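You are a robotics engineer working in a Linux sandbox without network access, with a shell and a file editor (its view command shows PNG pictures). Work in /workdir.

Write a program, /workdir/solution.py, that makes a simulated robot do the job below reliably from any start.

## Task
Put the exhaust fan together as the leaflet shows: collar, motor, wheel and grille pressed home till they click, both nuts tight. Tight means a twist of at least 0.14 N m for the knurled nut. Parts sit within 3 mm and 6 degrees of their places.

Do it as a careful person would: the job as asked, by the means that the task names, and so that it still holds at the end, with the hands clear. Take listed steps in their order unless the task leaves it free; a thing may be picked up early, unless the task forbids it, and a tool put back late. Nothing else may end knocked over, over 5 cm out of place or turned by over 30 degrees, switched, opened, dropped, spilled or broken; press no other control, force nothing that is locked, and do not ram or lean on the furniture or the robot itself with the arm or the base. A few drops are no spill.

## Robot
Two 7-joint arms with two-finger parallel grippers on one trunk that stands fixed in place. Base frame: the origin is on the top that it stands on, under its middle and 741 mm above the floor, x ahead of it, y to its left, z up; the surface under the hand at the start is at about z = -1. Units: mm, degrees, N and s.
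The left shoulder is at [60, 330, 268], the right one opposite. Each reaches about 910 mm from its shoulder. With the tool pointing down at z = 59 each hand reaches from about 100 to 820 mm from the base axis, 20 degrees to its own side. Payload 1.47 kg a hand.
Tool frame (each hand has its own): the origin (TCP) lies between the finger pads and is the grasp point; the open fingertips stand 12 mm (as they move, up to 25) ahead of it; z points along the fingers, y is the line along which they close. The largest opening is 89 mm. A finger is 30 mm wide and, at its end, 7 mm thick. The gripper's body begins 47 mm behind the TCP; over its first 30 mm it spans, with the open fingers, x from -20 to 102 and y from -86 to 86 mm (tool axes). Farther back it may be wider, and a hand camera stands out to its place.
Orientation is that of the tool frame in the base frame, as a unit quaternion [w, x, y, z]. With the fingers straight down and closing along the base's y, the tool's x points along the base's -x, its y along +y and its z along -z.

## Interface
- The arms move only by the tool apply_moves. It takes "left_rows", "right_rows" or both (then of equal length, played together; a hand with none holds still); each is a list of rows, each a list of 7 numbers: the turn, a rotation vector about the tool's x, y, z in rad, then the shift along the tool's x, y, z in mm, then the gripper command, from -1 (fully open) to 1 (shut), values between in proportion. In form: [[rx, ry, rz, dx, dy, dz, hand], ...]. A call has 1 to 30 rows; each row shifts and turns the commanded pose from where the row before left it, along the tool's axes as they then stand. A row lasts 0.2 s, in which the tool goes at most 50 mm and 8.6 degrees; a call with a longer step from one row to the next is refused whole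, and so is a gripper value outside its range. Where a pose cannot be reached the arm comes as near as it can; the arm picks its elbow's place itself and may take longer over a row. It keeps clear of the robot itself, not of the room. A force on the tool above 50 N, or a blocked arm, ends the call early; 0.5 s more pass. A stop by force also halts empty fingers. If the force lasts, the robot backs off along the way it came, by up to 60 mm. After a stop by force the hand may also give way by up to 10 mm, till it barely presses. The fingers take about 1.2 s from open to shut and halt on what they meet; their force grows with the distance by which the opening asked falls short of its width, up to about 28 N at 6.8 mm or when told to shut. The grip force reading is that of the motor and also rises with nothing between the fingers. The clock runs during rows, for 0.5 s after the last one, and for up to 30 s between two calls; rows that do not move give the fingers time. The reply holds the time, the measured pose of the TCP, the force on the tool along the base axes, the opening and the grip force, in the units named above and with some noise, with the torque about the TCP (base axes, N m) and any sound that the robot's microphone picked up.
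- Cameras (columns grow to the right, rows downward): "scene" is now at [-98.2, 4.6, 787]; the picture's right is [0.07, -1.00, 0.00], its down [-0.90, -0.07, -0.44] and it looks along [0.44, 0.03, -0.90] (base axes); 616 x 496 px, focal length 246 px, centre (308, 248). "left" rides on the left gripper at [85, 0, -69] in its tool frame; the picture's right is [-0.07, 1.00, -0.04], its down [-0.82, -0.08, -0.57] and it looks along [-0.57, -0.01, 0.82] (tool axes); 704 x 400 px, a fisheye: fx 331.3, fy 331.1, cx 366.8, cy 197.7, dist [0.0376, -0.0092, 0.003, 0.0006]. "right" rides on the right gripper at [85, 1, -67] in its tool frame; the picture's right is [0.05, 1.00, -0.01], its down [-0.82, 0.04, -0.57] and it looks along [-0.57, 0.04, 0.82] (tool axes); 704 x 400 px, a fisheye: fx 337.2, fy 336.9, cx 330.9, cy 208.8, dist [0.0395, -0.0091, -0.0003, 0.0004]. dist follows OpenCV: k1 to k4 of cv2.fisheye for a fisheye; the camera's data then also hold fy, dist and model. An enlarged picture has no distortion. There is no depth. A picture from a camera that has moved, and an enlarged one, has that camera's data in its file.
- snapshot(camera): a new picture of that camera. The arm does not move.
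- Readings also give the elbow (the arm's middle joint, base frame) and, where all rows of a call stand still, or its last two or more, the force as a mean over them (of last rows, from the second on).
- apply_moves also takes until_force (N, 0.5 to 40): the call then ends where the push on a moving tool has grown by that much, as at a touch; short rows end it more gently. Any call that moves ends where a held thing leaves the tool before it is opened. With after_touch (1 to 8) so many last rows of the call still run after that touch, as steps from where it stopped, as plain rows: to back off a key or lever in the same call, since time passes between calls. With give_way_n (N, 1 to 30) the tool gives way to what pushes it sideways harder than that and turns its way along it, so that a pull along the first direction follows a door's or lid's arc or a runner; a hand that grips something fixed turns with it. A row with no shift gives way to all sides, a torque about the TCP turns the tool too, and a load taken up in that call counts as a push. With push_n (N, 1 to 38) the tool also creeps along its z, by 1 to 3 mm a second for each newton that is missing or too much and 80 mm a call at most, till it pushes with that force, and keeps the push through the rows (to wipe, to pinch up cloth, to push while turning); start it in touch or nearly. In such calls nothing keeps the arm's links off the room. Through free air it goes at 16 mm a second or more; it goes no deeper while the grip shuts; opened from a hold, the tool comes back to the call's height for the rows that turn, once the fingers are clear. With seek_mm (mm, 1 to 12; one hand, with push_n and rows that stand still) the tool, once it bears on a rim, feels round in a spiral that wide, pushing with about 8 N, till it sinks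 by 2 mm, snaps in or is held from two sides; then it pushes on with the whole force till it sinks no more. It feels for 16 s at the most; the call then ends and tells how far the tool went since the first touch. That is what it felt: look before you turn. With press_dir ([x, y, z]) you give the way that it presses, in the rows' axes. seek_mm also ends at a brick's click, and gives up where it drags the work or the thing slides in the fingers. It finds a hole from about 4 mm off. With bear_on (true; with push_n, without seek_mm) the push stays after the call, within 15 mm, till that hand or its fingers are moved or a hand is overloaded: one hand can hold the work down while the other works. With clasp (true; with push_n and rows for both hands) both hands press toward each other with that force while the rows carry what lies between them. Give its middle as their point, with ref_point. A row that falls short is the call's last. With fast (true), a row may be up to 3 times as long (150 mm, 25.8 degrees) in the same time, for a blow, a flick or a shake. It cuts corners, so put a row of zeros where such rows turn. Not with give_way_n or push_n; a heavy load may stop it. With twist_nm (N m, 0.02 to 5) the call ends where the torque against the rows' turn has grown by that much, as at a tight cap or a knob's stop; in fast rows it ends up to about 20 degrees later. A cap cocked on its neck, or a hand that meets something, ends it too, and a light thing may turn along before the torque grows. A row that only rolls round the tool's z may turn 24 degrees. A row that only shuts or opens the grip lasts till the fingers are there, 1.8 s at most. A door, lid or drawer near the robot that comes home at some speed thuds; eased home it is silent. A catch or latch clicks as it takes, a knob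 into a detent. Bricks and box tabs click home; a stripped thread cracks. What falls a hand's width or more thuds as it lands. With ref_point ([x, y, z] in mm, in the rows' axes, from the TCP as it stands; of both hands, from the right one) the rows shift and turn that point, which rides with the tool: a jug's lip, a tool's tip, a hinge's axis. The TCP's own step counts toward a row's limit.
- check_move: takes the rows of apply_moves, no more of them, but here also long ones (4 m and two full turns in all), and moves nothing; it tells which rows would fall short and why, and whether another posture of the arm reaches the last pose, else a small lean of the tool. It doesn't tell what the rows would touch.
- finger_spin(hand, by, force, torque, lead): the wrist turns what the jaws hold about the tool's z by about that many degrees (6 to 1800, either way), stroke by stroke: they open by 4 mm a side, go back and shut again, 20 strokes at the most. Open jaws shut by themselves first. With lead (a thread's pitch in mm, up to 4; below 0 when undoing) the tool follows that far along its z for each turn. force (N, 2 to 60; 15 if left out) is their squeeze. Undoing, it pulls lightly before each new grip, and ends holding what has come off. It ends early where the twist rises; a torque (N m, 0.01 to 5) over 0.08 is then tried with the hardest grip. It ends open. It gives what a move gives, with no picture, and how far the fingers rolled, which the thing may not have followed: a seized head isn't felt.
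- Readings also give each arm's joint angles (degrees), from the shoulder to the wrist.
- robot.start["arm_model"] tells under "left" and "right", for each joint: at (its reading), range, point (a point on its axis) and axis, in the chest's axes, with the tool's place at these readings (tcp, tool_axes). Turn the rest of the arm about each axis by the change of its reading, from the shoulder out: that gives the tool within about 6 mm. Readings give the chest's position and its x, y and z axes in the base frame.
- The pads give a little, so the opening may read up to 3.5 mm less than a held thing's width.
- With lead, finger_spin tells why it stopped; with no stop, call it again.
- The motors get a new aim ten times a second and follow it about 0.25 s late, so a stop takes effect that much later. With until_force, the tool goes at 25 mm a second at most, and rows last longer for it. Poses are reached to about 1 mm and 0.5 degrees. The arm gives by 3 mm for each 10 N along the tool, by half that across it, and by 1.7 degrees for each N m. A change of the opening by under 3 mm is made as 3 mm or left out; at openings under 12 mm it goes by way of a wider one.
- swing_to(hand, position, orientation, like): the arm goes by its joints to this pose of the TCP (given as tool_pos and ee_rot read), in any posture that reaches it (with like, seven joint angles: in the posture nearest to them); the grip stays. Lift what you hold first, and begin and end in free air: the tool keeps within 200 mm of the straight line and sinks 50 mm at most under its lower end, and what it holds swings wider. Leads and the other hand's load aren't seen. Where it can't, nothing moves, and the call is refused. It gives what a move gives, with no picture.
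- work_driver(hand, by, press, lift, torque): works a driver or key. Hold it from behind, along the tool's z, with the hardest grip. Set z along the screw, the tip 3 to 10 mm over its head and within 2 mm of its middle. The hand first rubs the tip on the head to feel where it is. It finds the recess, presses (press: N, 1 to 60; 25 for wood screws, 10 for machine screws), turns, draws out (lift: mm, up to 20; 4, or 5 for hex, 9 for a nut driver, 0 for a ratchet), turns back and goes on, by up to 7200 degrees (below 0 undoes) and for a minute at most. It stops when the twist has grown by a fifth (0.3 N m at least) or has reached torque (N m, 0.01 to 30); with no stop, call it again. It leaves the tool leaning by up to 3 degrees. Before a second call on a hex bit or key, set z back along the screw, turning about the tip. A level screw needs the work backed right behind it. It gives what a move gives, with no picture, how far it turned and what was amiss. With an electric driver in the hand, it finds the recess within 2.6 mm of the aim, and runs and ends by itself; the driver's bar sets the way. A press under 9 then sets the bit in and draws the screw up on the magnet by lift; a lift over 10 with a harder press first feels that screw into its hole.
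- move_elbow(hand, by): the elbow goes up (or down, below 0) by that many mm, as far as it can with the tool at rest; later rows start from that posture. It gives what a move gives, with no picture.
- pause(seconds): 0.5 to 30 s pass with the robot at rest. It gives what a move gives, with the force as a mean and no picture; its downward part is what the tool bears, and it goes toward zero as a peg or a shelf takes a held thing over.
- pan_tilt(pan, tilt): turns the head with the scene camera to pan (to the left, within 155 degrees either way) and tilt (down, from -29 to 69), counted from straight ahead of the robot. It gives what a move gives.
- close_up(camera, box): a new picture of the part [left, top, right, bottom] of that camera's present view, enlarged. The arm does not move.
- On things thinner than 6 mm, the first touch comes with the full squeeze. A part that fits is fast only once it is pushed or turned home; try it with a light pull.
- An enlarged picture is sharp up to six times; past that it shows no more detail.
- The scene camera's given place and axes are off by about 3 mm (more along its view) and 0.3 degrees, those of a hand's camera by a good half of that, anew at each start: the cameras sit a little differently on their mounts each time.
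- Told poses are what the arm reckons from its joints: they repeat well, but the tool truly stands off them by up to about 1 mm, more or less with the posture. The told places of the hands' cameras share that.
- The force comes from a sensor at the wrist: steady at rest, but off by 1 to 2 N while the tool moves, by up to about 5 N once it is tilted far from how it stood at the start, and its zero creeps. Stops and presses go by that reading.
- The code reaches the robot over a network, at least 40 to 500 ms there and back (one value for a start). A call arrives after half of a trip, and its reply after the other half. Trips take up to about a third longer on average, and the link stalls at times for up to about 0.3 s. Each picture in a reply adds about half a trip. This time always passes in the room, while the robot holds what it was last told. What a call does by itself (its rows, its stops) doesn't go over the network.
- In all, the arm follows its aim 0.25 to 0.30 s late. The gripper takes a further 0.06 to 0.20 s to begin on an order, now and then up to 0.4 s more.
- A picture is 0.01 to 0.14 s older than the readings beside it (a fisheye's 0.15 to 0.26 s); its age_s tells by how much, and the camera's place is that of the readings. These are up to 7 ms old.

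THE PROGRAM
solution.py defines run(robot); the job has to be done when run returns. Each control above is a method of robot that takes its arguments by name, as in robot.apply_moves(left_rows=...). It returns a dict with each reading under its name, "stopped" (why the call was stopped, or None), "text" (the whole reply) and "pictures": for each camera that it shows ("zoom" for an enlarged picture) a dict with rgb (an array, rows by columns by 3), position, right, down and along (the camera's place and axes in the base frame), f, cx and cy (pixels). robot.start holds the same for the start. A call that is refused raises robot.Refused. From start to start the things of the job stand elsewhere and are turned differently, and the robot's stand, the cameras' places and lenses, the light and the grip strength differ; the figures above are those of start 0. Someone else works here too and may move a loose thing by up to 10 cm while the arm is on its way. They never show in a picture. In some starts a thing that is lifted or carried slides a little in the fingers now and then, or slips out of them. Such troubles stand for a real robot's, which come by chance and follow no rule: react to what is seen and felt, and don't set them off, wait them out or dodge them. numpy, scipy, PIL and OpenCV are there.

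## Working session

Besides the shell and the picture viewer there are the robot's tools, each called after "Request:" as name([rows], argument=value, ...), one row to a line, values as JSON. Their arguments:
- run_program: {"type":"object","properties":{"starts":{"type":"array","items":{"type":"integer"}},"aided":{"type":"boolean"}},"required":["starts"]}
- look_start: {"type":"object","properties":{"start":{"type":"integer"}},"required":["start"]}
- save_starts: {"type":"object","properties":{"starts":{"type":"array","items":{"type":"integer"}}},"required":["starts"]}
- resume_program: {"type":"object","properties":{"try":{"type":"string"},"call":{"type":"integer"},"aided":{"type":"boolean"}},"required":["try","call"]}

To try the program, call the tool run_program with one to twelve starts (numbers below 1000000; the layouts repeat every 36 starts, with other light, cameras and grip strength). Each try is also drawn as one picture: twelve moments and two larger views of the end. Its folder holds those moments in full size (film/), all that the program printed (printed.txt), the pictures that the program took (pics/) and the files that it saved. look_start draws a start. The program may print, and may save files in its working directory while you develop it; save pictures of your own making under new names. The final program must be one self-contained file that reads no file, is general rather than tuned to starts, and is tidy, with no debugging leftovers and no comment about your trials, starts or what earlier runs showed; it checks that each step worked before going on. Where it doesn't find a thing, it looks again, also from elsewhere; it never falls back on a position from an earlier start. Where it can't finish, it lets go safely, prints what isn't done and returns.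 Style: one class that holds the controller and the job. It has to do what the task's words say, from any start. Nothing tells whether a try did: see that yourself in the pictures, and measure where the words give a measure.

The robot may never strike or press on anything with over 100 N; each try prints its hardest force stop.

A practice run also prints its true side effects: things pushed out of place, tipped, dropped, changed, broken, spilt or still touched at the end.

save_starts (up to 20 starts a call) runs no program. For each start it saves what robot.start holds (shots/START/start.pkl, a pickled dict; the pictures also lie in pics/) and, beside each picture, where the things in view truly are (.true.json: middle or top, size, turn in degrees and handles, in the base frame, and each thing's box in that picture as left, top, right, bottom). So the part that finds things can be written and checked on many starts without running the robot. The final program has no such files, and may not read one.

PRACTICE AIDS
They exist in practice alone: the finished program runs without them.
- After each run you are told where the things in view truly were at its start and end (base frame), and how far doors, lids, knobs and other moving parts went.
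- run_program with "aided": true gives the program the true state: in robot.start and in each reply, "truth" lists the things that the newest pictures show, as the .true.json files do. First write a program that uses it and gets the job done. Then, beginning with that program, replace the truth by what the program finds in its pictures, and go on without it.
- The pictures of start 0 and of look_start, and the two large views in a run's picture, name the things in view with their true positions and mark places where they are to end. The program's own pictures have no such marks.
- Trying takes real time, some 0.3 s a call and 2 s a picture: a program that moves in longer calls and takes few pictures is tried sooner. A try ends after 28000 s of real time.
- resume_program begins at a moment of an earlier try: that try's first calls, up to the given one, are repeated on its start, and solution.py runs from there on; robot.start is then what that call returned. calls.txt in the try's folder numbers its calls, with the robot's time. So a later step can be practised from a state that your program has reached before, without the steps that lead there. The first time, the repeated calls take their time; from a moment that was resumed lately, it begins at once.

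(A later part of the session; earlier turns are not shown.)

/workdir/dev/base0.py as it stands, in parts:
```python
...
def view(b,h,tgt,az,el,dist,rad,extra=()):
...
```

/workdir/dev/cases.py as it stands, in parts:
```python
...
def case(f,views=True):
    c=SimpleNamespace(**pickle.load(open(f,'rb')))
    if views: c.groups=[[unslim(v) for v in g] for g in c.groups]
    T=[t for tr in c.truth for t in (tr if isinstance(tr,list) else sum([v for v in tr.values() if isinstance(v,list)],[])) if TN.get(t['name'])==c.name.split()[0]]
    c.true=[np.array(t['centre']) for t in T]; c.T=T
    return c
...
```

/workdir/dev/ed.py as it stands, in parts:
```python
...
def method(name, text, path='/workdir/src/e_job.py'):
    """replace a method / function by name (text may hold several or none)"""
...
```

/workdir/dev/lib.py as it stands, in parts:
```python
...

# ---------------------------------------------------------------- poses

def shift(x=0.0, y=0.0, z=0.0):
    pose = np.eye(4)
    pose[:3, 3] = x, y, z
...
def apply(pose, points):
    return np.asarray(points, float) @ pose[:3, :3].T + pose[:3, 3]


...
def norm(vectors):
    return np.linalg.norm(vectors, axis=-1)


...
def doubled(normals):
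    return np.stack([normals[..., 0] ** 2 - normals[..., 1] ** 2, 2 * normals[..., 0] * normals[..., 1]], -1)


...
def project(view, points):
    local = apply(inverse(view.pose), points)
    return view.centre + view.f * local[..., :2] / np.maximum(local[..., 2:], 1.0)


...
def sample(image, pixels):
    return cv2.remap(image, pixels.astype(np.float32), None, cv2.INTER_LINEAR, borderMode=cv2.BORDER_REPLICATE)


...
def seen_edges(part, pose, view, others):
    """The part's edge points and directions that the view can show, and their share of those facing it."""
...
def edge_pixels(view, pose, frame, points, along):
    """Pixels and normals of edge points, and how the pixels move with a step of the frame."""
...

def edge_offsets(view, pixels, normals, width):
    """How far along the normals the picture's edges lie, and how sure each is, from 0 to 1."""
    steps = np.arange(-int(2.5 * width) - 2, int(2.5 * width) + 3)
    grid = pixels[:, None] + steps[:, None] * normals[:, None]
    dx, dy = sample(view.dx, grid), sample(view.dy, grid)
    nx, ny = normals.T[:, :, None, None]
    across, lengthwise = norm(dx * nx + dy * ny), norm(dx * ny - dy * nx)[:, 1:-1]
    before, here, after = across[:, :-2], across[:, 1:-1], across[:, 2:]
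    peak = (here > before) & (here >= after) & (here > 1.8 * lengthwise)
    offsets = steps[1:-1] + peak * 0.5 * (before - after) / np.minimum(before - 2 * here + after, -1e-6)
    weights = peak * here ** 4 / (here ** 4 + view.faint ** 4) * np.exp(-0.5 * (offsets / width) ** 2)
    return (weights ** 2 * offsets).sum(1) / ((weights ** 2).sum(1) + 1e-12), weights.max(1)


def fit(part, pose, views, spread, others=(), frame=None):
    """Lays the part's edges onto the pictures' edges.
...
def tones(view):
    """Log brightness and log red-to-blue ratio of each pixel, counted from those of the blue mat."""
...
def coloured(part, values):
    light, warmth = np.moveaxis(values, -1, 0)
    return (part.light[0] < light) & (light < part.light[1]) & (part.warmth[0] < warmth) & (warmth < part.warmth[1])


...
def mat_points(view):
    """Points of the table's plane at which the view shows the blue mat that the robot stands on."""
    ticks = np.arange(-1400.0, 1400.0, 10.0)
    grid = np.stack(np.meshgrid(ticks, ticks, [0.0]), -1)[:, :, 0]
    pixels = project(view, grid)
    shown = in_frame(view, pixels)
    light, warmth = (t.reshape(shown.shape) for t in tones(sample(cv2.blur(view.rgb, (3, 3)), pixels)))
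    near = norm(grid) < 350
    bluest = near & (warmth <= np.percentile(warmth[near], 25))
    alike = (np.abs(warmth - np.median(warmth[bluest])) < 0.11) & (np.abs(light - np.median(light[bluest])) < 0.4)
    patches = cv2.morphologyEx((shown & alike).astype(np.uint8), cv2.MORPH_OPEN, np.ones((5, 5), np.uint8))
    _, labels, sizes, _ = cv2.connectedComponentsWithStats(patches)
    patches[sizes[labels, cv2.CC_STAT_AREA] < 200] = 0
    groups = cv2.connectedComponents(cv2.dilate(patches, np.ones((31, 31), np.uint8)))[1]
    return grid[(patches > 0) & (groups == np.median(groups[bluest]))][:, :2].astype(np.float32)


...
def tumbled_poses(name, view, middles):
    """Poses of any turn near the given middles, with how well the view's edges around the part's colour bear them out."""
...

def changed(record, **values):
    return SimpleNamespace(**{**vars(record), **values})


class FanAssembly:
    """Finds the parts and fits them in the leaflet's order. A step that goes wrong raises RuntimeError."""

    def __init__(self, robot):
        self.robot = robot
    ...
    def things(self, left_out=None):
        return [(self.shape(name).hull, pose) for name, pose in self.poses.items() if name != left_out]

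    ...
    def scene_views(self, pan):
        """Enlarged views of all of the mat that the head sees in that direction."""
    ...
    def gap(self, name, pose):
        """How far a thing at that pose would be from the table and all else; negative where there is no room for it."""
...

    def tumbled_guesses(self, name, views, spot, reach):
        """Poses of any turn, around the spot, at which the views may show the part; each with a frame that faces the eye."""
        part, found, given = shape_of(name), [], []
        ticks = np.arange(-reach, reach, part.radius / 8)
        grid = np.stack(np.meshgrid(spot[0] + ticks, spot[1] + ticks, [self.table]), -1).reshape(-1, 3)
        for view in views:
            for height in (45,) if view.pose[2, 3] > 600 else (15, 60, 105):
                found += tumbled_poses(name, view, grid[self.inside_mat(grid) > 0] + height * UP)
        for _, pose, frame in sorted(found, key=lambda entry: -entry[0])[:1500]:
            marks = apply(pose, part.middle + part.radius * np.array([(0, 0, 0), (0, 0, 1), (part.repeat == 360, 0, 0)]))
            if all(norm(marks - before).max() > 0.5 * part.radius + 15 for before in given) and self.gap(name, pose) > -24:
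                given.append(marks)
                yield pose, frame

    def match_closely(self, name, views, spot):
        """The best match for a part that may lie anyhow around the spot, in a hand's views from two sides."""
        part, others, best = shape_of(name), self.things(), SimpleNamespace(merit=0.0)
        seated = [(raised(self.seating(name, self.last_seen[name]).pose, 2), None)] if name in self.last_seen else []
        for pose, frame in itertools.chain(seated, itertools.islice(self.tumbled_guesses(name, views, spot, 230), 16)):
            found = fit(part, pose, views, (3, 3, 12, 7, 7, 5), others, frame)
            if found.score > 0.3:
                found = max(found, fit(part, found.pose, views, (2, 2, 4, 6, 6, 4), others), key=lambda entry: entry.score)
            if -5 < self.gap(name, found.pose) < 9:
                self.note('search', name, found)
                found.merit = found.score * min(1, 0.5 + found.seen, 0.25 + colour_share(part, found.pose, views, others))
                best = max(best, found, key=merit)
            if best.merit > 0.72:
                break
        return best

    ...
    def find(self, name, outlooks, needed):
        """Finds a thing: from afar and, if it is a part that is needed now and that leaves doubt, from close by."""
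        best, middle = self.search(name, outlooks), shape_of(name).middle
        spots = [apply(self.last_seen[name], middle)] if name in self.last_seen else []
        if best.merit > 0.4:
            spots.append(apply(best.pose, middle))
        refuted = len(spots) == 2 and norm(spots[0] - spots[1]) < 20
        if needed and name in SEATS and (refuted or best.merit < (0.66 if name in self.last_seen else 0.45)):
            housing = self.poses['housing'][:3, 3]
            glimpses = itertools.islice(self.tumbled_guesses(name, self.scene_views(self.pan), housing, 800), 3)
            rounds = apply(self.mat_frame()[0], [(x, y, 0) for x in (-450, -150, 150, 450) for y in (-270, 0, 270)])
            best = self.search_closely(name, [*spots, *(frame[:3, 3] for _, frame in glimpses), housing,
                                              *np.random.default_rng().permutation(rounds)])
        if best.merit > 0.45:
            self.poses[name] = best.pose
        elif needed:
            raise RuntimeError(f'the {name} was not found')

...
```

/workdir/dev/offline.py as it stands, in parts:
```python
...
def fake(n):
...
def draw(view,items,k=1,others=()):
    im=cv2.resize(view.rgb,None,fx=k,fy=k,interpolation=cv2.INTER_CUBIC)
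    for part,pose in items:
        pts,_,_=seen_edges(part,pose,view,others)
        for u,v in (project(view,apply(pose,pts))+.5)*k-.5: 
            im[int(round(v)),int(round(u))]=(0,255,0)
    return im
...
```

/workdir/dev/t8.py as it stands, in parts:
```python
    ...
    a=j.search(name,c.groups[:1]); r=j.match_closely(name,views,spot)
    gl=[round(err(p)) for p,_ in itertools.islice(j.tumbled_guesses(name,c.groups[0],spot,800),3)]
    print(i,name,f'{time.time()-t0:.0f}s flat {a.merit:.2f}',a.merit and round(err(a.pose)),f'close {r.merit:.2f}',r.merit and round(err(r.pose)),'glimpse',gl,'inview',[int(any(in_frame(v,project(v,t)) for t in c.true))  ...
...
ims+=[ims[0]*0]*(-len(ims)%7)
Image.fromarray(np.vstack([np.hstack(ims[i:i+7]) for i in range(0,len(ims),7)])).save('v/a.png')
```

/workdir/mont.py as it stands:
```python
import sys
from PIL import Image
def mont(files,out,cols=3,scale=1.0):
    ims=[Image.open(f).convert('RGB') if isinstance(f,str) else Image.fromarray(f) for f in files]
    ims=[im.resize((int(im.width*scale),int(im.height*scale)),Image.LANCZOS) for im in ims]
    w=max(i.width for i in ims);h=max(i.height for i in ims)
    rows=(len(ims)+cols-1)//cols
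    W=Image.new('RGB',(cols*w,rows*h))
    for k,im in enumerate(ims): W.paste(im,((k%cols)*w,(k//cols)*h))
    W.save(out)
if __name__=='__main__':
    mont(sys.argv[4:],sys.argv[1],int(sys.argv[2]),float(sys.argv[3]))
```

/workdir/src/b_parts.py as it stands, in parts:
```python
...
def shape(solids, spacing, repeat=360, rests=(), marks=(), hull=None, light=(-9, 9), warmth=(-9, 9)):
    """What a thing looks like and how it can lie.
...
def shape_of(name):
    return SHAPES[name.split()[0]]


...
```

```bash
cd /workdir && sed -n 451,860p src/e_job.py
```

```text
        for name, outlook in zip(sorted(names, key=lambda name: name in needed and name in SEATS), outlooks):
            if name not in self.poses:
                self.find(name, outlook, name in needed)

    def measure(self, name, view, *guesses):
        """Learns the exact place of a thing from a hand's view."""
        found = best_fit(self.shape(name), guesses, [view], self.things(name))
        self.note('measure', name, found, view)
        if found.seen > 0.1 and found.score < 0.45:
            self.lose(name, 'is no longer where it was')
        if found.score >= 0.45:
            self.poses[name] = found.pose
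            self.measured.add(name)

    def measure_housing(self, hand):
        """Learns the housing's exact place, and with it the table's height."""
        view, pose = self.look(hand, 'housing'), self.poses['housing']
        if 'housing' not in self.measured:
            pose = self.right_way_round(fit(self.shape('housing'), pose, [view], (6, 6, 3, SURE, SURE, 2)).pose, [view])
        self.measure('housing', view, (pose, (2, 2, 1, SURE, SURE, 1)), (pose, (8, 8, 1, SURE, SURE, 4)))
        for name in set(self.poses) - self.measured:
            self.poses[name] = raised(self.poses[name], self.poses['housing'][2, 3] - self.table)
        self.table = self.poses['housing'][2, 3]

    def visit_housing(self):
        """Looks at the housing from over its outlet, which shows even when it is covered."""
        hand = self.visit(apply(self.poses['housing'], (60, 0, 110)))
        self.measure_housing(hand)
        return hand

    def measure_load(self):
        """Learns how the part sits in the fingers; it may have slid between them."""
        name, hand = self.load.name, self.load.hand
        view, pads = self.look(hand, name, margin=35), self.tool(hand) @ shift(z=fingertip(self.load.width) - 8)
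        guesses = [(self.poses[name], (slide, 0.2, slide, 0.2, 1.3 * slide, 0.2)) for slide in (1.5, 5, 11)]
        found = best_fit(shape_of(name), guesses, [view], frame=pads)
        self.note('load', name, found, view)
        if found.score < 0.4:
            raise RuntimeError(f'the {name} sits askew in the fingers')
        self.poses[name], self.load.tool = found.pose, inverse(found.pose) @ self.tool(hand)

    def get_ready(self):
        """Raises the arms out of the way, and learns from their fingers how the hands' cameras sit."""
        for hand in HANDS:
            views = []
            for step in (lambda: self.move(hand, raised(self.tool(hand), 100)), lambda: self.swing(hand, self.homes[hand])):
                step()
                pixels = self.pixels(hand, apply(self.tool(hand), FINGER_OUTLINE.points))
                view = self.zoom(hand, pixels.min(0) - 35, pixels.max(0) + 35)
                views.append(changed(view, pose=self.mounts[hand], robot=[]))
            found = fit(FINGER_OUTLINE, np.eye(4), views, (2.5, 2.5, 2.8, 0.15, 0.15, 0.15), frame=self.mounts[hand])
            self.note('trim', found.score, to_step(found.pose))
            if found.score > 0.5:
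                self.trims[hand] = inverse(found.pose @ self.mounts[hand]) @ self.mounts[hand]

    # ------------------------------------------------------------ choosing how to take a part

    def comes_free(self, name, pose, lifted):
        """Whether the part can go straight from one pose to the other."""
        skin, neighbours = shape_of(name).skin, self.obstacles(name) + self.stands()
        gaps = clearance(neighbours, np.linspace(apply(pose, skin), apply(lifted, skin), 6), enough=5.0)
        return gaps.min() > gaps[0] - 1.5

    def ways_to_take(self, name, poses):
        """The hands and holds that can take the part at any of the poses, the easiest first."""
        ways, choices = [], [hold for pose in poses for hold in holds(name, pose)]
        for hand, opening in itertools.product(HANDS, {hold.opening for hold in choices}):
            group = [hold for hold in choices if hold.opening == opening]
            for back in (raised, drawn_back):
                costs = self.rate(hand, [hold.pose @ hold.tool for hold in group], opening, back, name)
                ways += [changed(hold, hand=hand, back=back, cost=hold.cost + cost) for hold, cost in zip(group, costs)
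                         if np.isfinite(cost) and (back is raised or self.comes_free(
                             name, hold.pose, back(hold.pose @ hold.tool) @ inverse(hold.tool)))]
                group = [hold for hold, cost in zip(group, costs) if cost > 4]
        return sorted(ways, key=lambda way: way.cost)

    def best_place(self, way, poses, lift):
        """Of poses for the held part, the one that the hand reaches most easily from above."""
        costs = self.rate(way.hand, poses @ way.tool, min(way.width + 7, FULL_OPENING),
                          lambda tools: raised(tools, lift), way.name)
        return SimpleNamespace(cost=costs.min(), pose=poses[np.argmin(costs)])

    def open_places(self, name):
        """The poses in the housing's frame at which the part counts as fitted."""
        return np.concatenate([shift(*place) @ likenesses(shape_of(name), 30)
                               for place in SEATS[name].places if place not in self.fitted.values()])

    def best_seat(self, way):
        """The part's easiest place for that hold, and how far above it the hand has to let go."""
        place, housing = SEATS[way.name], self.poses['housing']
        for height in np.arange(place.loose, max(place.entry - 25, place.loose + 1), 15):
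            best = self.best_place(way, raised(housing @ self.open_places(way.name), height), place.clear - height)
            if np.isfinite(best.cost):
                break
        return SimpleNamespace(cost=1.5 * best.cost + height / 15, height=height,
                               pose=inverse(housing) @ raised(best.pose, -height))

    def direct_ways(self, ways, known):
        """The ways with the cost of fitting the part added; known keeps those costs by hand and kind of hold."""
        for way in ways:
            if (way.hand, way.kind) not in known:
                known[way.hand, way.kind] = self.best_seat(way).cost
        return [changed(way, cost=way.cost + known[way.hand, way.kind]) for way in ways]

    def free_spots(self, name, hand):
        """Free places on the mat that this hand and the one nearest to the housing reach well, the best first."""
        radius = shape_of(name).radius
        ticks = np.arange(-900.0, 900.0, 20.0)
        spots = np.stack(np.meshgrid(ticks, ticks, [self.table]), -1).reshape(-1, 3)
        spots = spots[self.inside_mat(spots) > 0.7 * radius + 20]
        room = clearance(self.obstacles(name) + self.stands(), spots[:, None], enough=300.0) - radius
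        goal = self.poses.get('housing', self.poses[name])[:3, 3]
        shoulders = self.arms[hand].shoulder, min((arm.shoulder for arm in self.arms.values()), key=lambda s: norm(s - goal))
        costs = ((norm(spots - self.poses[name][:3, 3]) + norm(spots - goal)) / 700
                 + 6 * np.maximum(0, 1 - room / 80) ** 2 + 2 * np.maximum(0, 1 - self.inside_mat(spots) / 250) ** 2
                 + sum(weight * ((norm(spots[:, :2] - shoulder[:2]) - 430) / 200) ** 4
                       for weight, shoulder in zip((1, 0.5), shoulders)))
        costs[room < 8] = np.inf
        while np.isfinite(costs).any():
            spot = spots[np.argmin(costs)]
            costs[norm(spots - spot) < 100] = np.inf
            yield spot

    def relay_way(self, name, ways, known):
        """A way to take the part, with a target: a pose on the mat from which it is easier to go on."""
        part, options = shape_of(name), []
        upright = part.rests[0] if name != 'flap' else None
        for rank, hand, rest in itertools.product(range(5), HANDS, part.rests[name == 'flap':]):
            if rank > 1 and cheapest(options) or options and cheapest(options).cost < 3 + 3 * rank:
                break
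            suited = {way.kind: way for way in ways[::-1] if way.hand == hand and can_rest(way, rest)}
            spot = next(itertools.islice(self.free_spots(name, hand), rank, None), None) if suited else None
            if spot is None:
                continue
            twins = likenesses(part, 30) if rest is upright else np.eye(4)[None]
            for yaw in range(0, 360 // len(twins), 30):
                target = shift(*spot) @ turn('z', yaw) @ rest
                option = cheapest(changed(way, target=target, cost=way.cost + self.best_place(way, target @ twins, 70).cost)
                                  for way in sorted(suited.values(), key=lambda way: way.cost)[:5])
                if option:
                    onward = self.ways_to_take(name, [target])
                    righting = [changed(way, cost=way.cost + 10) for way in onward
                                if upright is not None and rest is not upright and can_rest(way, upright)]
                    if then := cheapest(self.direct_ways(onward, known) + righting):
                        options.append(changed(option, cost=option.cost + then.cost))
        return cheapest(options)

    def plan(self, name):
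        """How to take the part; with a target where it first has to be put down there."""
        ways, known = self.ways_to_take(name, [self.poses[name]]), {}
        direct = cheapest(changed(way, target=None) for way in self.direct_ways(ways, known))
        if direct and direct.cost < ways[0].cost + 6:
            return direct
        relay = self.relay_way(name, ways, known)
        if direct and not (relay and relay.cost + 3 < direct.cost):
            return direct
        if not relay:
            raise RuntimeError(f'no hand can take the {name} so that it can be fitted')
        return relay

    # ------------------------------------------------------------ handling parts

    def pick(self, way):
        name, hand = way.name, way.hand
        self.travel(hand, way.back(way.pose @ way.tool), then=way.pose @ way.tool)
        self.grip(hand, way.opening)
        self.measure(name, self.look(hand, name, margin=45),
                     *((way.pose, spread) for spread in (flat(5, 4), flat(12, 10), (5, 5, 4, 4, 4, 4))))
        tool = self.poses[name] @ way.tool
        short = self.move(hand, way.back(tool, 55), tool, until_force=6)
        if short > 3:
            self.misses.append((hand, tool))
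            raise RuntimeError(f'the fingers did not get to the {name}')
        if abs(self.grip(hand, 0) - way.width + 1) > 3.5:
            self.misses.append((hand, tool))
            self.grip(hand, way.opening)
            self.lose(name, 'was not between the fingers')
        self.load, self.heard = changed(way, tries=0), ''
        self.move(hand, way.back(tool), stride=10)

    def let_go(self, opening):
        hand, self.load = self.load.hand, None
        self.grip(hand, opening)
        self.move(hand, raised(self.tool(hand), 80), stride=12)

    def put_down(self, poses):
        """Sets the held part on the mat, at whichever of the poses is easiest."""
        name, hand, best = self.load.name, self.load.hand, self.best_place(self.load, poses, 70)
        if not np.isfinite(best.cost):
            return False
        self.travel(hand, raised(best.pose @ self.load.tool, 50), then=best.pose @ self.load.tool)
        with contextlib.suppress(RuntimeError):
            self.measure_load()
        if self.load:
            down = best.pose @ self.load.tool
            self.move(hand, raised(down, 35), raised(down, -6), stride=4, until_force=3)
            self.let_go(self.load.opening)
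            self.poses[name] = best.pose
        return True

    def set_aside(self):
        """Frees the hand by putting its part down anywhere, in any way that it can lie."""
        name, hand = self.load.name, self.load.hand
        rests = [rest for rest in shape_of(name).rests if can_rest(self.load, rest)] or shape_of(name).rests
        for spot in itertools.islice(self.free_spots(name, hand), 8):
            if self.put_down(np.array([shift(*spot) @ turn('z', yaw) @ rest for rest in rests for yaw in range(0, 360, 30)])):
                return
        raise RuntimeError(f'there is no room to put the {name} down')

    def fetch(self, name):
        """Gets the part into a hand that can fit it."""
        for _ in range(4):
            way = self.plan(name)
            self.note('PLAN', name, way.hand, way.width, way.kind, round(way.cost, 1), way.target is not None)
            self.pick(way)
            if way.target is None:
                return
            if not self.put_down(way.target @ likenesses(shape_of(name), 30)):
                self.set_aside()
            if name not in self.poses:
                break
        raise RuntimeError(f'the {name} is not in hand')

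    def insert(self, name):
        """Lowers the held part into its guide and lets go of it."""
        hand, place = self.load.hand, SEATS[name]
        self.load.tries += 1
        chosen = self.best_seat(self.load)
        if not np.isfinite(chosen.cost):
            raise RuntimeError(f'the {name} cannot be fitted as it is held')

        def over(height, out=0.0):
            return self.poses['housing'] @ shift(out, 0, height) @ chosen.pose @ self.load.tool

        def left():
            self.note('left', to_step(inverse(self.poses['housing'] @ chosen.pose) @ self.poses[name]))
            return self.tool(hand)[2, 3] - over(0)[2, 3]

        out = 4 * (name == 'collar')
        self.travel(hand, over(place.clear, out), then=over(chosen.height))
        self.measure_load()
        if name in COVERS:
            found = fit(self.shape('housing'), self.poses['housing'], [self.look('scene', 'housing', margin=5)],
                        flat(5, 1), self.things('housing'))
            self.note('search', 'housing', found)
            if found.seen > 0.2 and found.score < 0.3:
                self.lose('housing', 'is no longer where it was')
        else:
            self.measure_housing(hand)
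        if self.move(hand, over(place.clear, out), over(place.entry + 14, out), until_force=6) > 4:
            self.misses.append((hand, over(0)))
            raise RuntimeError(f'the {name} did not get down to its place')
        self.measure_load()
        self.move(hand, over(place.entry + 5), over(chosen.height - 3), stride=3.5, until_force=4)
        if left() > chosen.height + 2:
            self.push_down(hand, 10)
        entered = max(place.entry - 4, 0.5 * (place.entry + place.loose))
        if left() > entered:
            self.push_down(hand, 8, seek=True)
        if left() > entered:
            raise RuntimeError(f'the {name} did not go into its guide')
        self.let_go(self.load.width + 7)
        self.inspect(name, hand)

    def inspect(self, name, hand=None):
        """Looks how the part sits in the housing."""
        if name in COVERS:
            hand = self.visit_housing()
        else:
            hand = hand or self.visit((*self.poses[name][:2, 3], 80))
            self.measure_housing(hand)
        seating = self.seating(name)
        self.measure(name, self.look(hand, name, margin=35),
                     (raised(seating.pose, seating.height / 2), (SURE, SURE, 2 + seating.height / 3, 0.5, 0.5, 0.5)),
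                     (self.poses[name], (4, 4, 4, 4, 4, 3)))

    def seating(self, name, pose=None):
        """How the part stands to the nearest of its places: how high above it, and whether it is in its guide."""
        within = inverse(self.poses['housing']) @ (self.poses[name] if pose is None else pose)
        nearest = min(self.open_places(name), key=lambda place: sum(apart(place, within)))
        off = inverse(nearest) @ within
        turned = apart(nearest, within)[1] if shape_of(name).repeat else lean(off[:3, 2])
        return SimpleNamespace(place=tuple(nearest[:3, 3]), pose=self.poses['housing'] @ nearest, height=max(off[2, 3], 0),
                               near=norm(off[:2, 3]) < 20 and turned < 20,
                               guided=norm(off[:2, 3]) < 4 and turned < 7 and -4 < off[2, 3] < SEATS[name].entry - 1.5)

    def best_hand(self, tools, opening, left_out=None):
        """The hand and the one of the tool poses that it reaches most easily from above, upright if it can."""
        tools, options = np.array(tools), []
        for hand in HANDS:
            costs = (self.rate(hand, tools, opening, raised, left_out) + lean(-tools[:, :3, 2].T) / 10
                     + [np.dot(apart(self.tool(hand), tool), (0.003, 0.005)) for tool in tools])
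            options.append(SimpleNamespace(hand=hand, tool=tools[np.argmin(costs)], cost=costs.min()))
        if not cheapest(options):
            raise RuntimeError('no hand reaches the place')
        return cheapest(options)

    def press(self, name):
        """Presses the part home with the shut fingertips; tells how high above its place they felt it."""
        place, seating = SEATS[name], self.seating(name)
        top = self.poses['housing'] @ shift(*np.add(seating.place, place.top))
        tips = [turn('y', 180 + pitch) @ turn('x', roll) @ shift(12 * np.sign(pitch), -3 * np.sign(roll), -fingertip(0))
                for pitch in (0, -12, 12, -25, 25, -40, 40) for roll in (0, -12, 12)]
        best = self.best_hand([raised(top, seating.height + 6) @ turn('z', yaw) @ tip
                               for yaw in range(0, 360, 30) for tip in tips], 0)
        hand, home = best.hand, inverse(self.poses['housing']) @ raised(best.tool, -seating.height - 6)

        def over(height):
            return raised(self.poses['housing'] @ home, height)

        self.travel(hand, raised(best.tool), then=over(0))
        self.grip(hand, 0)
        if name != 'grille':
            self.measure_housing(hand)
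        if (self.move(hand, over(seating.height + 40), over(seating.height + 10), until_force=6) > 3
                or self.move(hand, over(-4), stride=2.5, until_force=5) > seating.height + 11):
            self.misses.append((hand, best.tool))
            raise RuntimeError(f'the fingers did not get to the {name}')
        for force in (8, 13, 18, 24, 30, 34, 38):
            self.push_down(hand, force)
            if 'snap' in self.heard or not place.clicks:
                break
        felt = self.tool(hand)[2, 3] - over(0)[2, 3]
        self.move(hand, over(felt + 80), stride=12)
        self.poses[name] = raised(seating.pose, felt)
        self.inspect(name, hand)
        return felt

    def tighten(self, name):
        """Screws down the nut that sits on its stud."""
        hold, seating = cheapest(hold for hold in holds(name, np.eye(4)) if lean(-hold.tool[:3, 2]) < 1), self.seating(name)
        best = self.best_hand(raised(seating.pose, seating.height + 1) @ likenesses(shape_of(name), 30) @ hold.tool,
                              hold.opening, name)
        hand, within = best.hand, inverse(self.poses['housing']) @ best.tool
        self.travel(hand, raised(best.tool), then=best.tool)
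        self.grip(hand, hold.opening)
        self.measure_housing(hand)
        tool = self.poses['housing'] @ within
        if self.move(hand, raised(tool, 40), tool, until_force=6) > 3:
            self.misses.append((hand, tool))
            raise RuntimeError(f'the fingers did not get to the {name}')
        for _ in range(5):
            stopped = self.call('finger_spin', hand=hand, by=1800, lead=NUT_PITCH, torque=NUT_TORQUE)['stopped']
            if stopped:
                break
        self.move(hand, raised(self.tool(hand), 80), stride=12)
        self.inspect(name, hand)
        if 'torque asked for' not in (stopped or ''):
            raise RuntimeError(f'the {name} did not come tight')

    def fasten(self, name):
        """Brings the part from its guide to its place, and checks that it is there."""
        if not self.seating(name).guided:
            raise RuntimeError(f'the {name} is not in its guide')
        if name.startswith('nut'):
            self.tighten(name)
        height = self.seating(name).height
        if SEATS[name].clicks or height > 1.5:
            height = self.press(name)
        self.note('REL', name, round(height, 1), to_step(inverse(self.seating(name).pose) @ self.poses[name]))
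        if not self.seating(name).guided or height > 2.5:
            raise RuntimeError(f'the {name} is not down in its place')
        if SEATS[name].clicks and 'snap' not in self.heard:
            raise RuntimeError(f'the {name} has not clicked')
        self.fitted[name] = self.seating(name).place
        del self.poses[name]

    def back_off(self):
        for hand in HANDS:
            if self.tool(hand)[2, 3] < 220:
                self.move(hand, raised(self.tool(hand), 70), until_force=15)

    # ------------------------------------------------------------ the job

    def install(self, name):
        self.heard, self.misses = '', []
        for attempt in range(ATTEMPTS):
            try:
                if attempt:
                    self.back_off()
                if self.load and (self.load.tries != 1 or name in COVERS or 'housing' not in self.measured):
                    self.set_aside()
                    self.measured.discard('housing')
                self.dump(f'{name}_{attempt}')
                self.survey('housing', name)
                if not self.load:
                    if 'housing' not in self.measured:
                        self.visit_housing()
                    if self.seating(name).near:
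                        self.inspect(name)
                    if not self.seating(name).guided:
                        self.fetch(name)
                if self.load:
                    self.insert(name)
                return self.fasten(name)
            except RuntimeError as trouble:
                print(f'Trying again, as {trouble}.')
                self.note('TROUBLE', trouble)
        raise RuntimeError(f'the {name} could not be fitted')

    def run(self):
        try:
            self.get_ready()
            for name in SEATS:
                self.install(name)
            self.park(*HANDS)
            print('The fan is assembled.')
        except RuntimeError as trouble:
            print(f'Stopped, as {trouble}. Not done: {", ".join(name for name in SEATS if name not in self.fitted)}.')
```

```bash
cd /workdir && python3 - <<'E'
from dev.ed import *
sub(V,"""    light, warmth = (t.reshape(shown.shape) for t in tones(sample(cv2.blur(view.rgb, (3, 3)), pixels)))
""","""    light, warmth = np.moveaxis(sample(tones(view), pixels), -1, 0)
""")
E
export OMP_NUM_THREADS=1 OPENBLAS_NUM_THREADS=1; time python3 -m dev.t8 2>&1 | tail -40
```

```text
0 collar 13s flat 0.79 5 close 0.71 1 glimpse [21, 26, 14] inview [1, 1]
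1 flap 8s flat 0.63 4 close 0.66 2 glimpse [789, 451, 450] inview [1, 1]
2 motor 28s flat 0.39 245 close 0.53 64 glimpse [74, 74, 68] inview [1, 1]
3 nut 2 3s flat 0.85 4 close 0.79 2 glimpse [38, 41, 38] inview [1, 1]
4 wheel 14s flat 0.38 20 close 0.76 1 glimpse [529, 529, 563] inview [1, 1]
5 collar 20s flat 0.44 999 close 0.65 999 glimpse [999, 999, 999] inview [0, 0]
6 flap 8s flat 0.34 780 close 0.64 2 glimpse [747, 739, 741] inview [0, 1]
7 motor 5s flat 0.78 999 close 0.71 999 glimpse [999, 999, 999] inview [0, 0]
8 nut 1 2s flat 0.90 999 close 0.90 999 glimpse [999, 999, 999] inview [0, 0]
9 nut 2 2s flat 0.90 999 close 0.81 999 glimpse [999, 999, 999] inview [0, 0]
10 plate 3s flat 0.82 999 close 0.85 999 glimpse [999, 999, 999] inview [0, 0]
11 wheel 17s flat 0.53 544 close 0.36 103 glimpse [335, 319, 263] inview [1, 1]
12 collar 20s flat 0.31 851 close 0.23 120 glimpse [412, 409, 28] inview [1, 1]
13 flap 7s flat 0.44 599 close 0.71 2 glimpse [581, 584, 14] inview [1, 1]
14 grille 2s flat 0.93 7 close 0.93 2 glimpse [21, 60, 62] inview [1, 1]
15 motor 28s flat 0.38 642 close 0.46 6 glimpse [452, 24, 396] inview [1, 1]
16 nut 1 4s flat 0.25 601 close 0.70 2 glimpse [10, 39, 39] inview [1, 1]
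17 nut 2 3s flat 0.20 754 close 0.92 1 glimpse [8, 220, 218] inview [1, 1]
18 wheel 2s flat 0.68 10 close 0.79 1 glimpse [692, 687, 618] inview [1, 1]
19 collar 9s flat 0.70 28 close 0.61 3 glimpse [14, 11, 26] inview [1, 1]
20 flap 7s flat 0.52 38 close 0.68 5 glimpse [15, 993, 22] inview [1, 1]
21 motor 31s flat 0.34 892 close 0.38 215 glimpse [216, 211, 220] inview [1, 1]
22 nut 1 3s flat 0.15 999 close 0.10 346 glimpse [43, 980, 979] inview [1, 0]
23 nut 2 5s flat 0.16 644 close 0.31 47 glimpse [18, 620, 635] inview [1, 1]
24 plate 4s flat 0.08 437 close 0.70 2 glimpse [219, 255, 253] inview [1, 1]
25 wheel 16s flat 0.49 11 close 0.38 298 glimpse [379, 383, 330] inview [1, 0]
26 flap 5s flat 0.69 42 close 0.72 0 glimpse [7, 20, 32] inview [1, 1]
27 collar 20s flat 0.30 570 close 0.54 14 glimpse [2, 34, 28] inview [1, 1]
28 flap 5s flat 0.42 997 close 0.76 1 glimpse [302, 16, 306] inview [1, 1]
29 motor 26s flat 0.70 3 close 0.79 1 glimpse [829, 794, 833] inview [1, 1]
30 nut 1 3s flat 0.16 636 close 0.84 1 glimpse [38, 612, 611] inview [1, 1]
31 nut 2 3s flat 0.13 642 close 0.76 2 glimpse [8, 497, 494] inview [1, 1]
32 plate 2s flat 0.81 4 close 0.85 1 glimpse [597, 582, 516] inview [1, 1]
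33 wheel 14s flat 0.45 226 close 0.50 221 glimpse [259, 258, 202] inview [1, 1]
real	5m43.965s
user	5m44.861s
sys	0m4.328s
```

View /workdir/v/a.png

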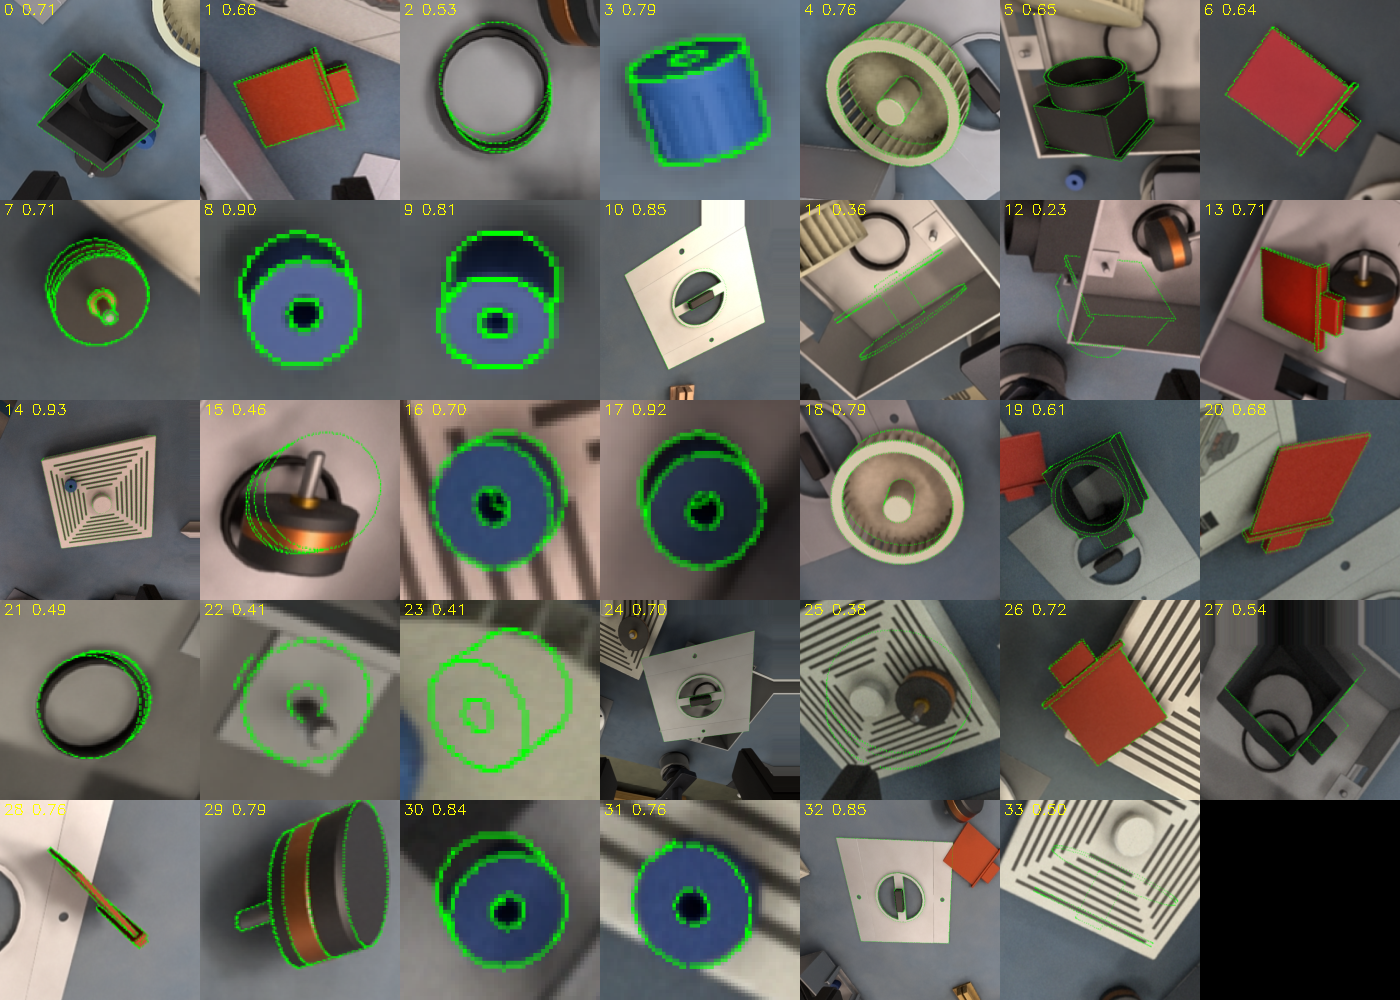

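```bash
cd /workdir && python3 - <<'E'
from dev.ed import *
sub(V,"""def edge_offsets(view,""",'''def unexplained(view, known):
    """The view without the edges that the known things, each of them (part, pose), account for."""
    keep, directions = np.ones((*view.size[::-1], 1), np.float32), view.field / (norm(view.field)[..., None] + 1e-9)
    around = np.mgrid[-4:5, -4:5].reshape(2, -1).T
    for part, pose in known:
        points, along, _ = seen_edges(part, pose, view, ())
        if len(points):
            pixels, normals, _ = edge_pixels(view, pose, pose, points, along)
            columns, rows = np.moveaxis(np.clip(pixels.round().astype(int)[:, None] + around, 0, view.size - 1), -1, 0)
            alike = (directions[rows, columns] * doubled(normals)[:, None]).sum(-1) > 0.93
            keep[rows[alike], columns[alike]] = 0
    return changed(view, field=keep * view.field, dx=keep * view.dx, dy=keep * view.dy)


def edge_offsets(view,''')
method('changed','')
sub(G,"""

# ---------------------------------------------------------------- poses
""","""

def changed(record, **values):
    return SimpleNamespace(**{**vars(record), **values})


# ---------------------------------------------------------------- poses
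""")
sub(J,"""        part, others, best = shape_of(name), self.things(), SimpleNamespace(merit=0.0)
        seated =""","""        part, others, best = shape_of(name), self.things(), SimpleNamespace(merit=0.0)
        views = self.leftovers(views)
        seated =""")
sub(J,"self.tumbled_guesses(name, self.scene_views(self.pan), housing, 800)","self.tumbled_guesses(name, self.leftovers(self.scene_views(self.pan)), housing, 800)")
sub(J,"""    def tumbled_guesses(self""","""    def leftovers(self, views):
        return [unexplained(view, [(self.shape(name), pose) for name, pose in self.poses.items()]) for view in views]

    def tumbled_guesses(self""")
sub('dev/t8.py',"j.tumbled_guesses(name,c.groups[0],spot,800)","j.tumbled_guesses(name,j.leftovers(c.groups[0]),spot,800)")
sub('dev/t8.py',"'v/a.png'","f'v/a{sys.argv[1] if sys.argv[1:] else 0}.png'")
E
export OMP_NUM_THREADS=1 OPENBLAS_NUM_THREADS=1; (python3 -m dev.t8 0 1 2 4 6 11 12 13 15 16 19 > v/o1 2>&1 & python3 -m dev.t8 20 21 22 23 24 25 26 27 28 29 31 33 > v/o2 2>&1; wait); cat v/o1 v/o2; python3 mont.py v/a.png 1 1 v/a0.png v/a20.png
```

```text
0 collar 13s flat 0.79 5 close 0.70 1 glimpse [21, 14, 21] inview [1, 1]
1 flap 9s flat 0.63 4 close 0.66 2 glimpse [789, 789, 775] inview [1, 1]
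2 motor 28s flat 0.39 245 close 0.79 1 glimpse [722, 253, 720] inview [1, 1]
4 wheel 16s flat 0.38 20 close 0.74 1 glimpse [173, 11, 151] inview [1, 1]
6 flap 8s flat 0.34 780 close 0.64 2 glimpse [732, 734, 726] inview [0, 1]
11 wheel 16s flat 0.53 544 close 0.32 93 glimpse [52, 56, 19] inview [1, 1]
12 collar 19s flat 0.31 851 close 0.18 141 glimpse [412, 409, 412] inview [1, 1]
13 flap 8s flat 0.44 599 close 0.69 2 glimpse [581, 584, 14] inview [1, 1]
15 motor 29s flat 0.38 642 close 0.36 83 glimpse [357, 332, 341] inview [1, 1]
16 nut 1 4s flat 0.25 601 close 0.66 3 glimpse [10, 8, 220] inview [1, 1]
19 collar 9s flat 0.70 28 close 0.59 3 glimpse [14, 18, 20] inview [1, 1]
20 flap 8s flat 0.52 38 close 0.64 5 glimpse [15, 993, 22] inview [1, 1]
21 motor 29s flat 0.34 892 close 0.63 2 glimpse [27, 479, 475] inview [1, 1]
22 nut 1 3s flat 0.15 999 close 0.04 345 glimpse [980, 979, 528] inview [1, 0]
23 nut 2 5s flat 0.16 644 close 0.31 47 glimpse [18, 620, 635] inview [1, 1]
24 plate 5s flat 0.08 437 close 0.69 2 glimpse [424, 518, 81] inview [1, 1]
25 wheel 15s flat 0.49 11 close 0.80 4 glimpse [553, 182, 187] inview [1, 0]
26 flap 6s flat 0.69 42 close 0.73 0 glimpse [7, 7, 32] inview [1, 1]
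27 collar 22s flat 0.30 570 close 0.43 21 glimpse [2, 34, 22] inview [1, 1]
28 flap 5s flat 0.42 997 close 0.75 1 glimpse [16, 15, 19] inview [1, 1]
29 motor 26s flat 0.70 3 close 0.79 1 glimpse [386, 372, 415] inview [1, 1]
31 nut 2 4s flat 0.13 642 close 0.70 2 glimpse [497, 8, 494] inview [1, 1]
33 wheel 13s flat 0.45 226 close 0.78 1 glimpse [686, 652, 615] inview [1, 1]
```

View /workdir/v/a.png

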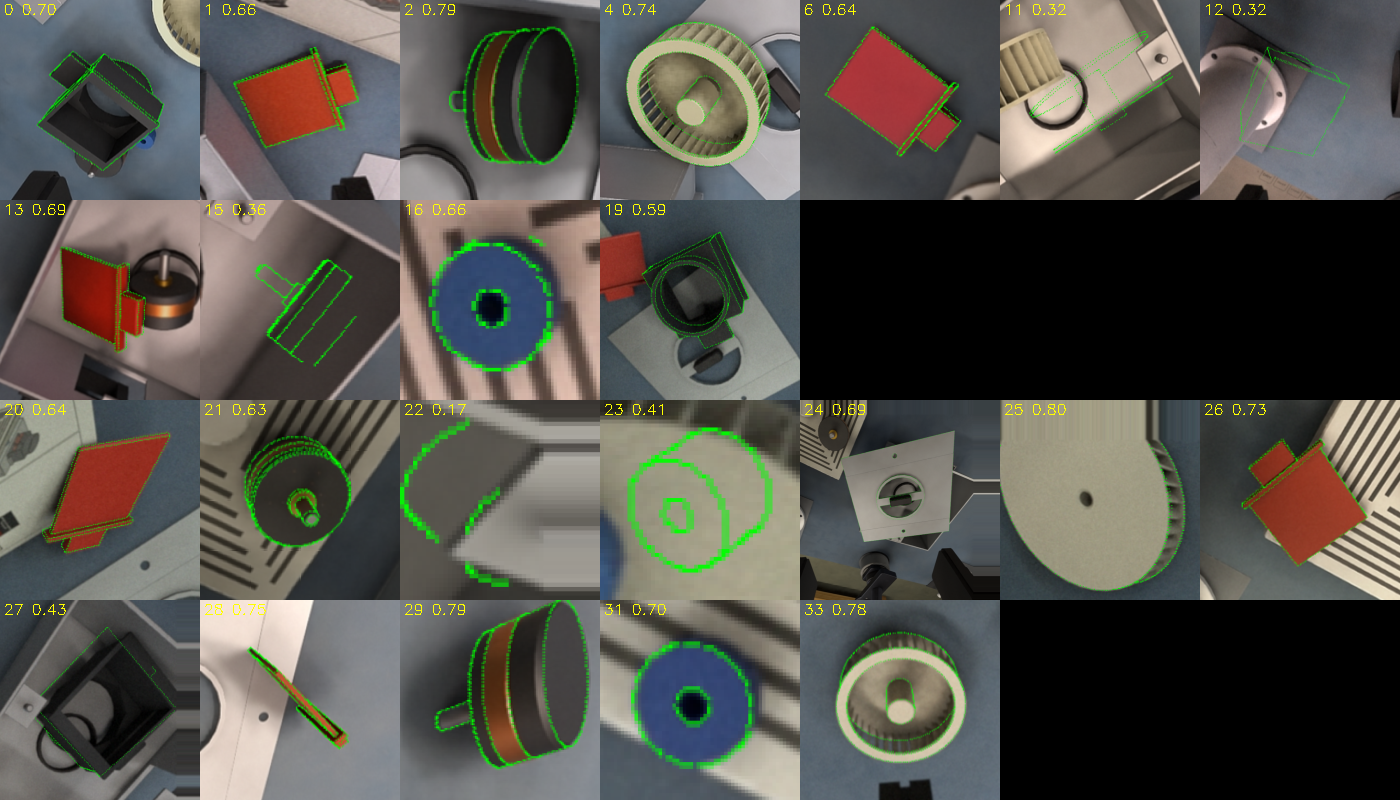

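```bash
cd /workdir && cat > dev/t9.py <<'E'
from dev.cases import *
ims=[]
for i in map(int,sys.argv[1:]):
    c=case(FILES[i]); name=c.name; part=shape_of(name)
    j=fake(0)[0]; j.mat=c.mat; j.poses=c.poses; j.table=c.table; j.last_seen=c.last_seen; others=j.things()
    views=j.leftovers(sum(c.groups[1:],[])); spot=apply(c.last_seen[name],part.middle)
    err=lambda p: min([norm(apply(p,part.middle)-t) for t in c.true]+[999])
    out=[]
    for k,(p,fr) in enumerate(itertools.islice(j.tumbled_guesses(name,views,spot,230),60)):
        if err(p)<35 and len(out)<5:
            f=fit(part,p,views,(3,3,12,7,7,5),others,fr); f=fit(part,f.pose,views,(2,2,4,6,6,4),others)
            out.append((k,round(err(p)),round(f.score,2),round(err(f.pose)),round(float(j.gap(name,f.pose)),1)))
    print(i,name,list(j.poses),out)
    row=[]
    for v in views:
        im=v.rgb.copy(); m=coloured(part,tones(v)); im[m&(np.indices(m.shape).sum(0)%6==0)]=(255,0,255)
        for t in c.true: cv2.circle(im,tuple(project(v,t).astype(int)),6,(0,255,0),2)
        row.append(cv2.resize(im,(350,350),interpolation=cv2.INTER_AREA))
    ims.append(np.vstack(row))
Image.fromarray(np.hstack(ims)).save('v/a.png')
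E
python3 -m dev.t9 11 12 15 23 27
```

```text
11 wheel ['housing', 'grille', 'plate', 'leaflet', 'collar', 'block', 'motor', 'nut 1', 'nut 2'] [(21, 25, 0.16, 37, -0.5), (25, 26, 0.24, 48, -29.5), (26, 25, 0.22, 50, -34.3), (41, 31, 0.23, 31, -17.7)]
12 collar ['housing', 'grille', 'plate', 'leaflet', 'wheel', 'block', 'flap', 'nut 2'] [(39, 11, 0.67, 2, -0.9), (57, 17, 0.12, 25, -1.5)]
15 motor ['housing', 'grille', 'plate', 'leaflet', 'wheel', 'collar', 'block', 'flap', 'nut 1', 'nut 2'] []
23 nut 2 ['housing', 'grille', 'plate', 'leaflet', 'collar', 'block'] [(0, 7, 0.88, 3, 42.8), (4, 6, 0.89, 3, 42.7), (10, 11, 0.89, 3, 42.7), (11, 9, 0.52, 1, 42.1), (25, 18, 0.61, 5, 40.3)]
27 collar ['housing', 'grille', 'plate', 'leaflet', 'wheel', 'block', 'flap', 'motor', 'nut 1', 'nut 2'] [(6, 21, 0.45, 18, -8.7), (7, 17, 0.24, 3, -16.4), (11, 22, 0.2, 8, -6.2), (12, 28, 0.29, 39, -1.4), (13, 27, 0.3, 24, -10.0)]
```

View /workdir/v/a.png

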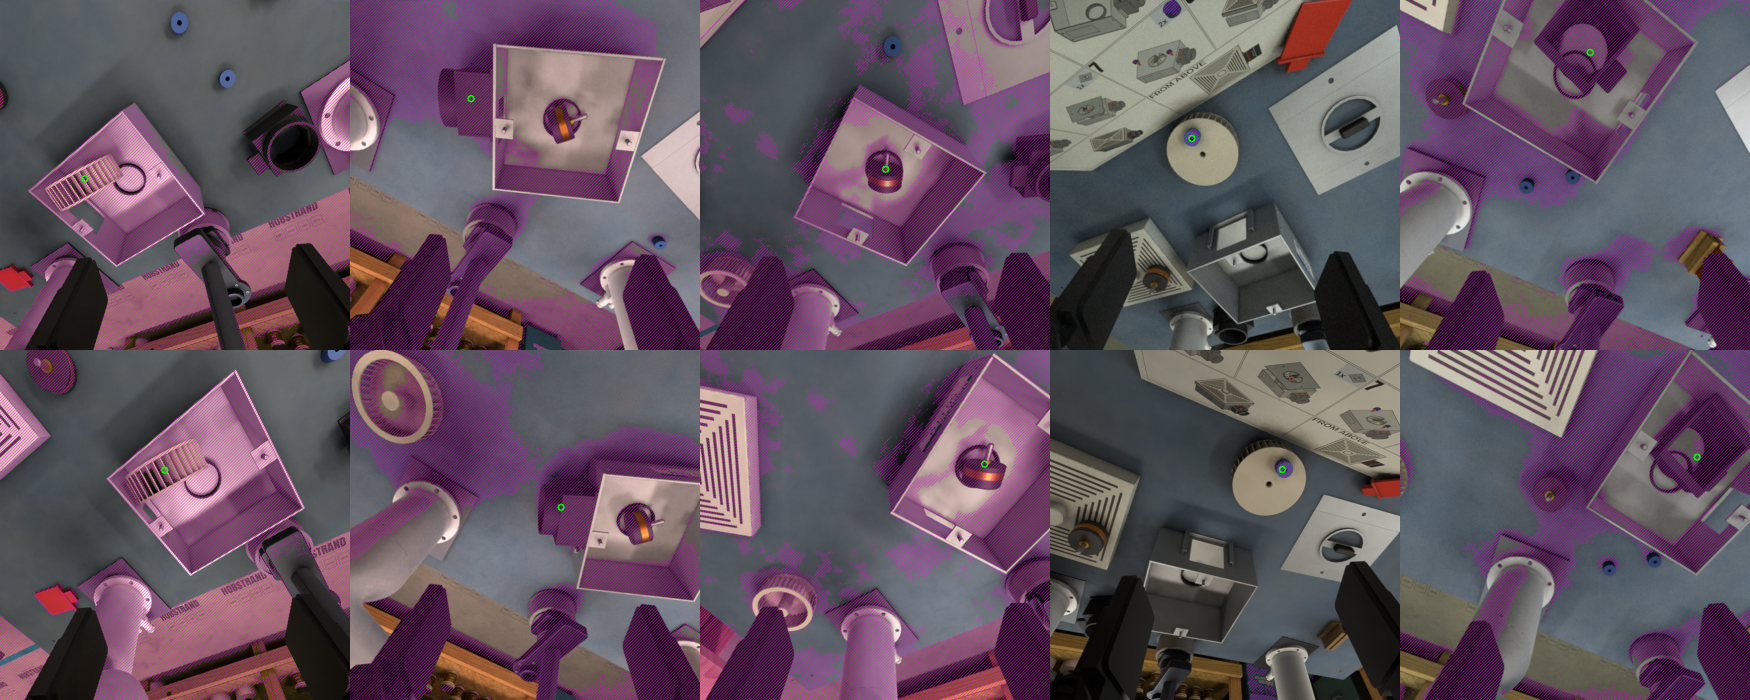

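```bash
cd /workdir && cat > dev/t10.py <<'E'
from dev.cases import *
ims=[]
for i in map(int,sys.argv[1:]):
    c=case(FILES[i]); name=c.name; part=shape_of(name)
    j=fake(0)[0]; j.mat=c.mat; j.poses=c.poses; j.table=c.table; j.last_seen=c.last_seen; others=j.things()
    raw=sum(c.groups[1:],[]); views=j.leftovers(raw); t=c.true[0]; spot=apply(c.last_seen[name],part.middle)
    g=t+np.mgrid[-2:3,-2:3,0:1].reshape(3,-1).T*3.
    row=[]
    for v in views:
        f=sorted(tumbled_poses(name,v,g),key=lambda e:-e[0])
        ticks=np.arange(-230,230,part.radius/8); grid=np.stack(np.meshgrid(spot[0]+ticks,spot[1]+ticks,[15.]),-1).reshape(-1,3)
        al=sorted(tumbled_poses(name,v,grid),key=lambda e:-e[0])
        r=fit(part,f[0][1],views,(3,3,12,7,7,5),others,f[0][2])
        print(i,name,t,'best near',f[0][0],'gap',j.gap(name,f[0][1]),'fit',r.score,j.gap(name,r.pose),'best all',al[0][0],al[100][0])
        im=(norm(v.field).clip(0,1)*255).astype(np.uint8)[...,None].repeat(3,2); im2=draw(v,[(part,r.pose)],1,others)
        row+=[cv2.getRectSubPix(x,(220,220),tuple(map(float,project(v,t)))) for x in (im,im2)]
    ims.append(np.hstack(row))
Image.fromarray(np.vstack(ims)).save('v/a.png')
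E
python3 -m dev.t10 11 15 27
```

```text
11 wheel [233.  85.  57.] best near 1.0382423 gap -1.4472855561039353 fit 0.18949508733167492 -9.188729662943185 best all 2.7328024 1.6281345
11 wheel [233.  85.  57.] best near 0.963285 gap -1.4705569898269744 fit 0.1962362375986021 -24.066737137458624 best all 3.0730295 1.84776
15 motor [271.   5.  26.] best near 1.239751 gap -0.7410052050135327 fit 0.5205586255709302 -1.5338036603626115 best all 2.5005505 1.9263581
15 motor [271.   5.  26.] best near 1.2200813 gap -1.4083754921358107 fit 0.2070920559747008 -14.127185330825125 best all 2.001216 1.6207621
27 collar [379. 176.  35.] best near 0.86055 gap -11.01060007379063 fit 0.2409393224227361 -26.766585853383326 best all 1.2364539 0.8319527
27 collar [379. 176.  35.] best near 1.23641 gap -1.421886029009329 fit 0.732655048263178 -1.488340770018013 best all 1.1789798 0.86906993
```

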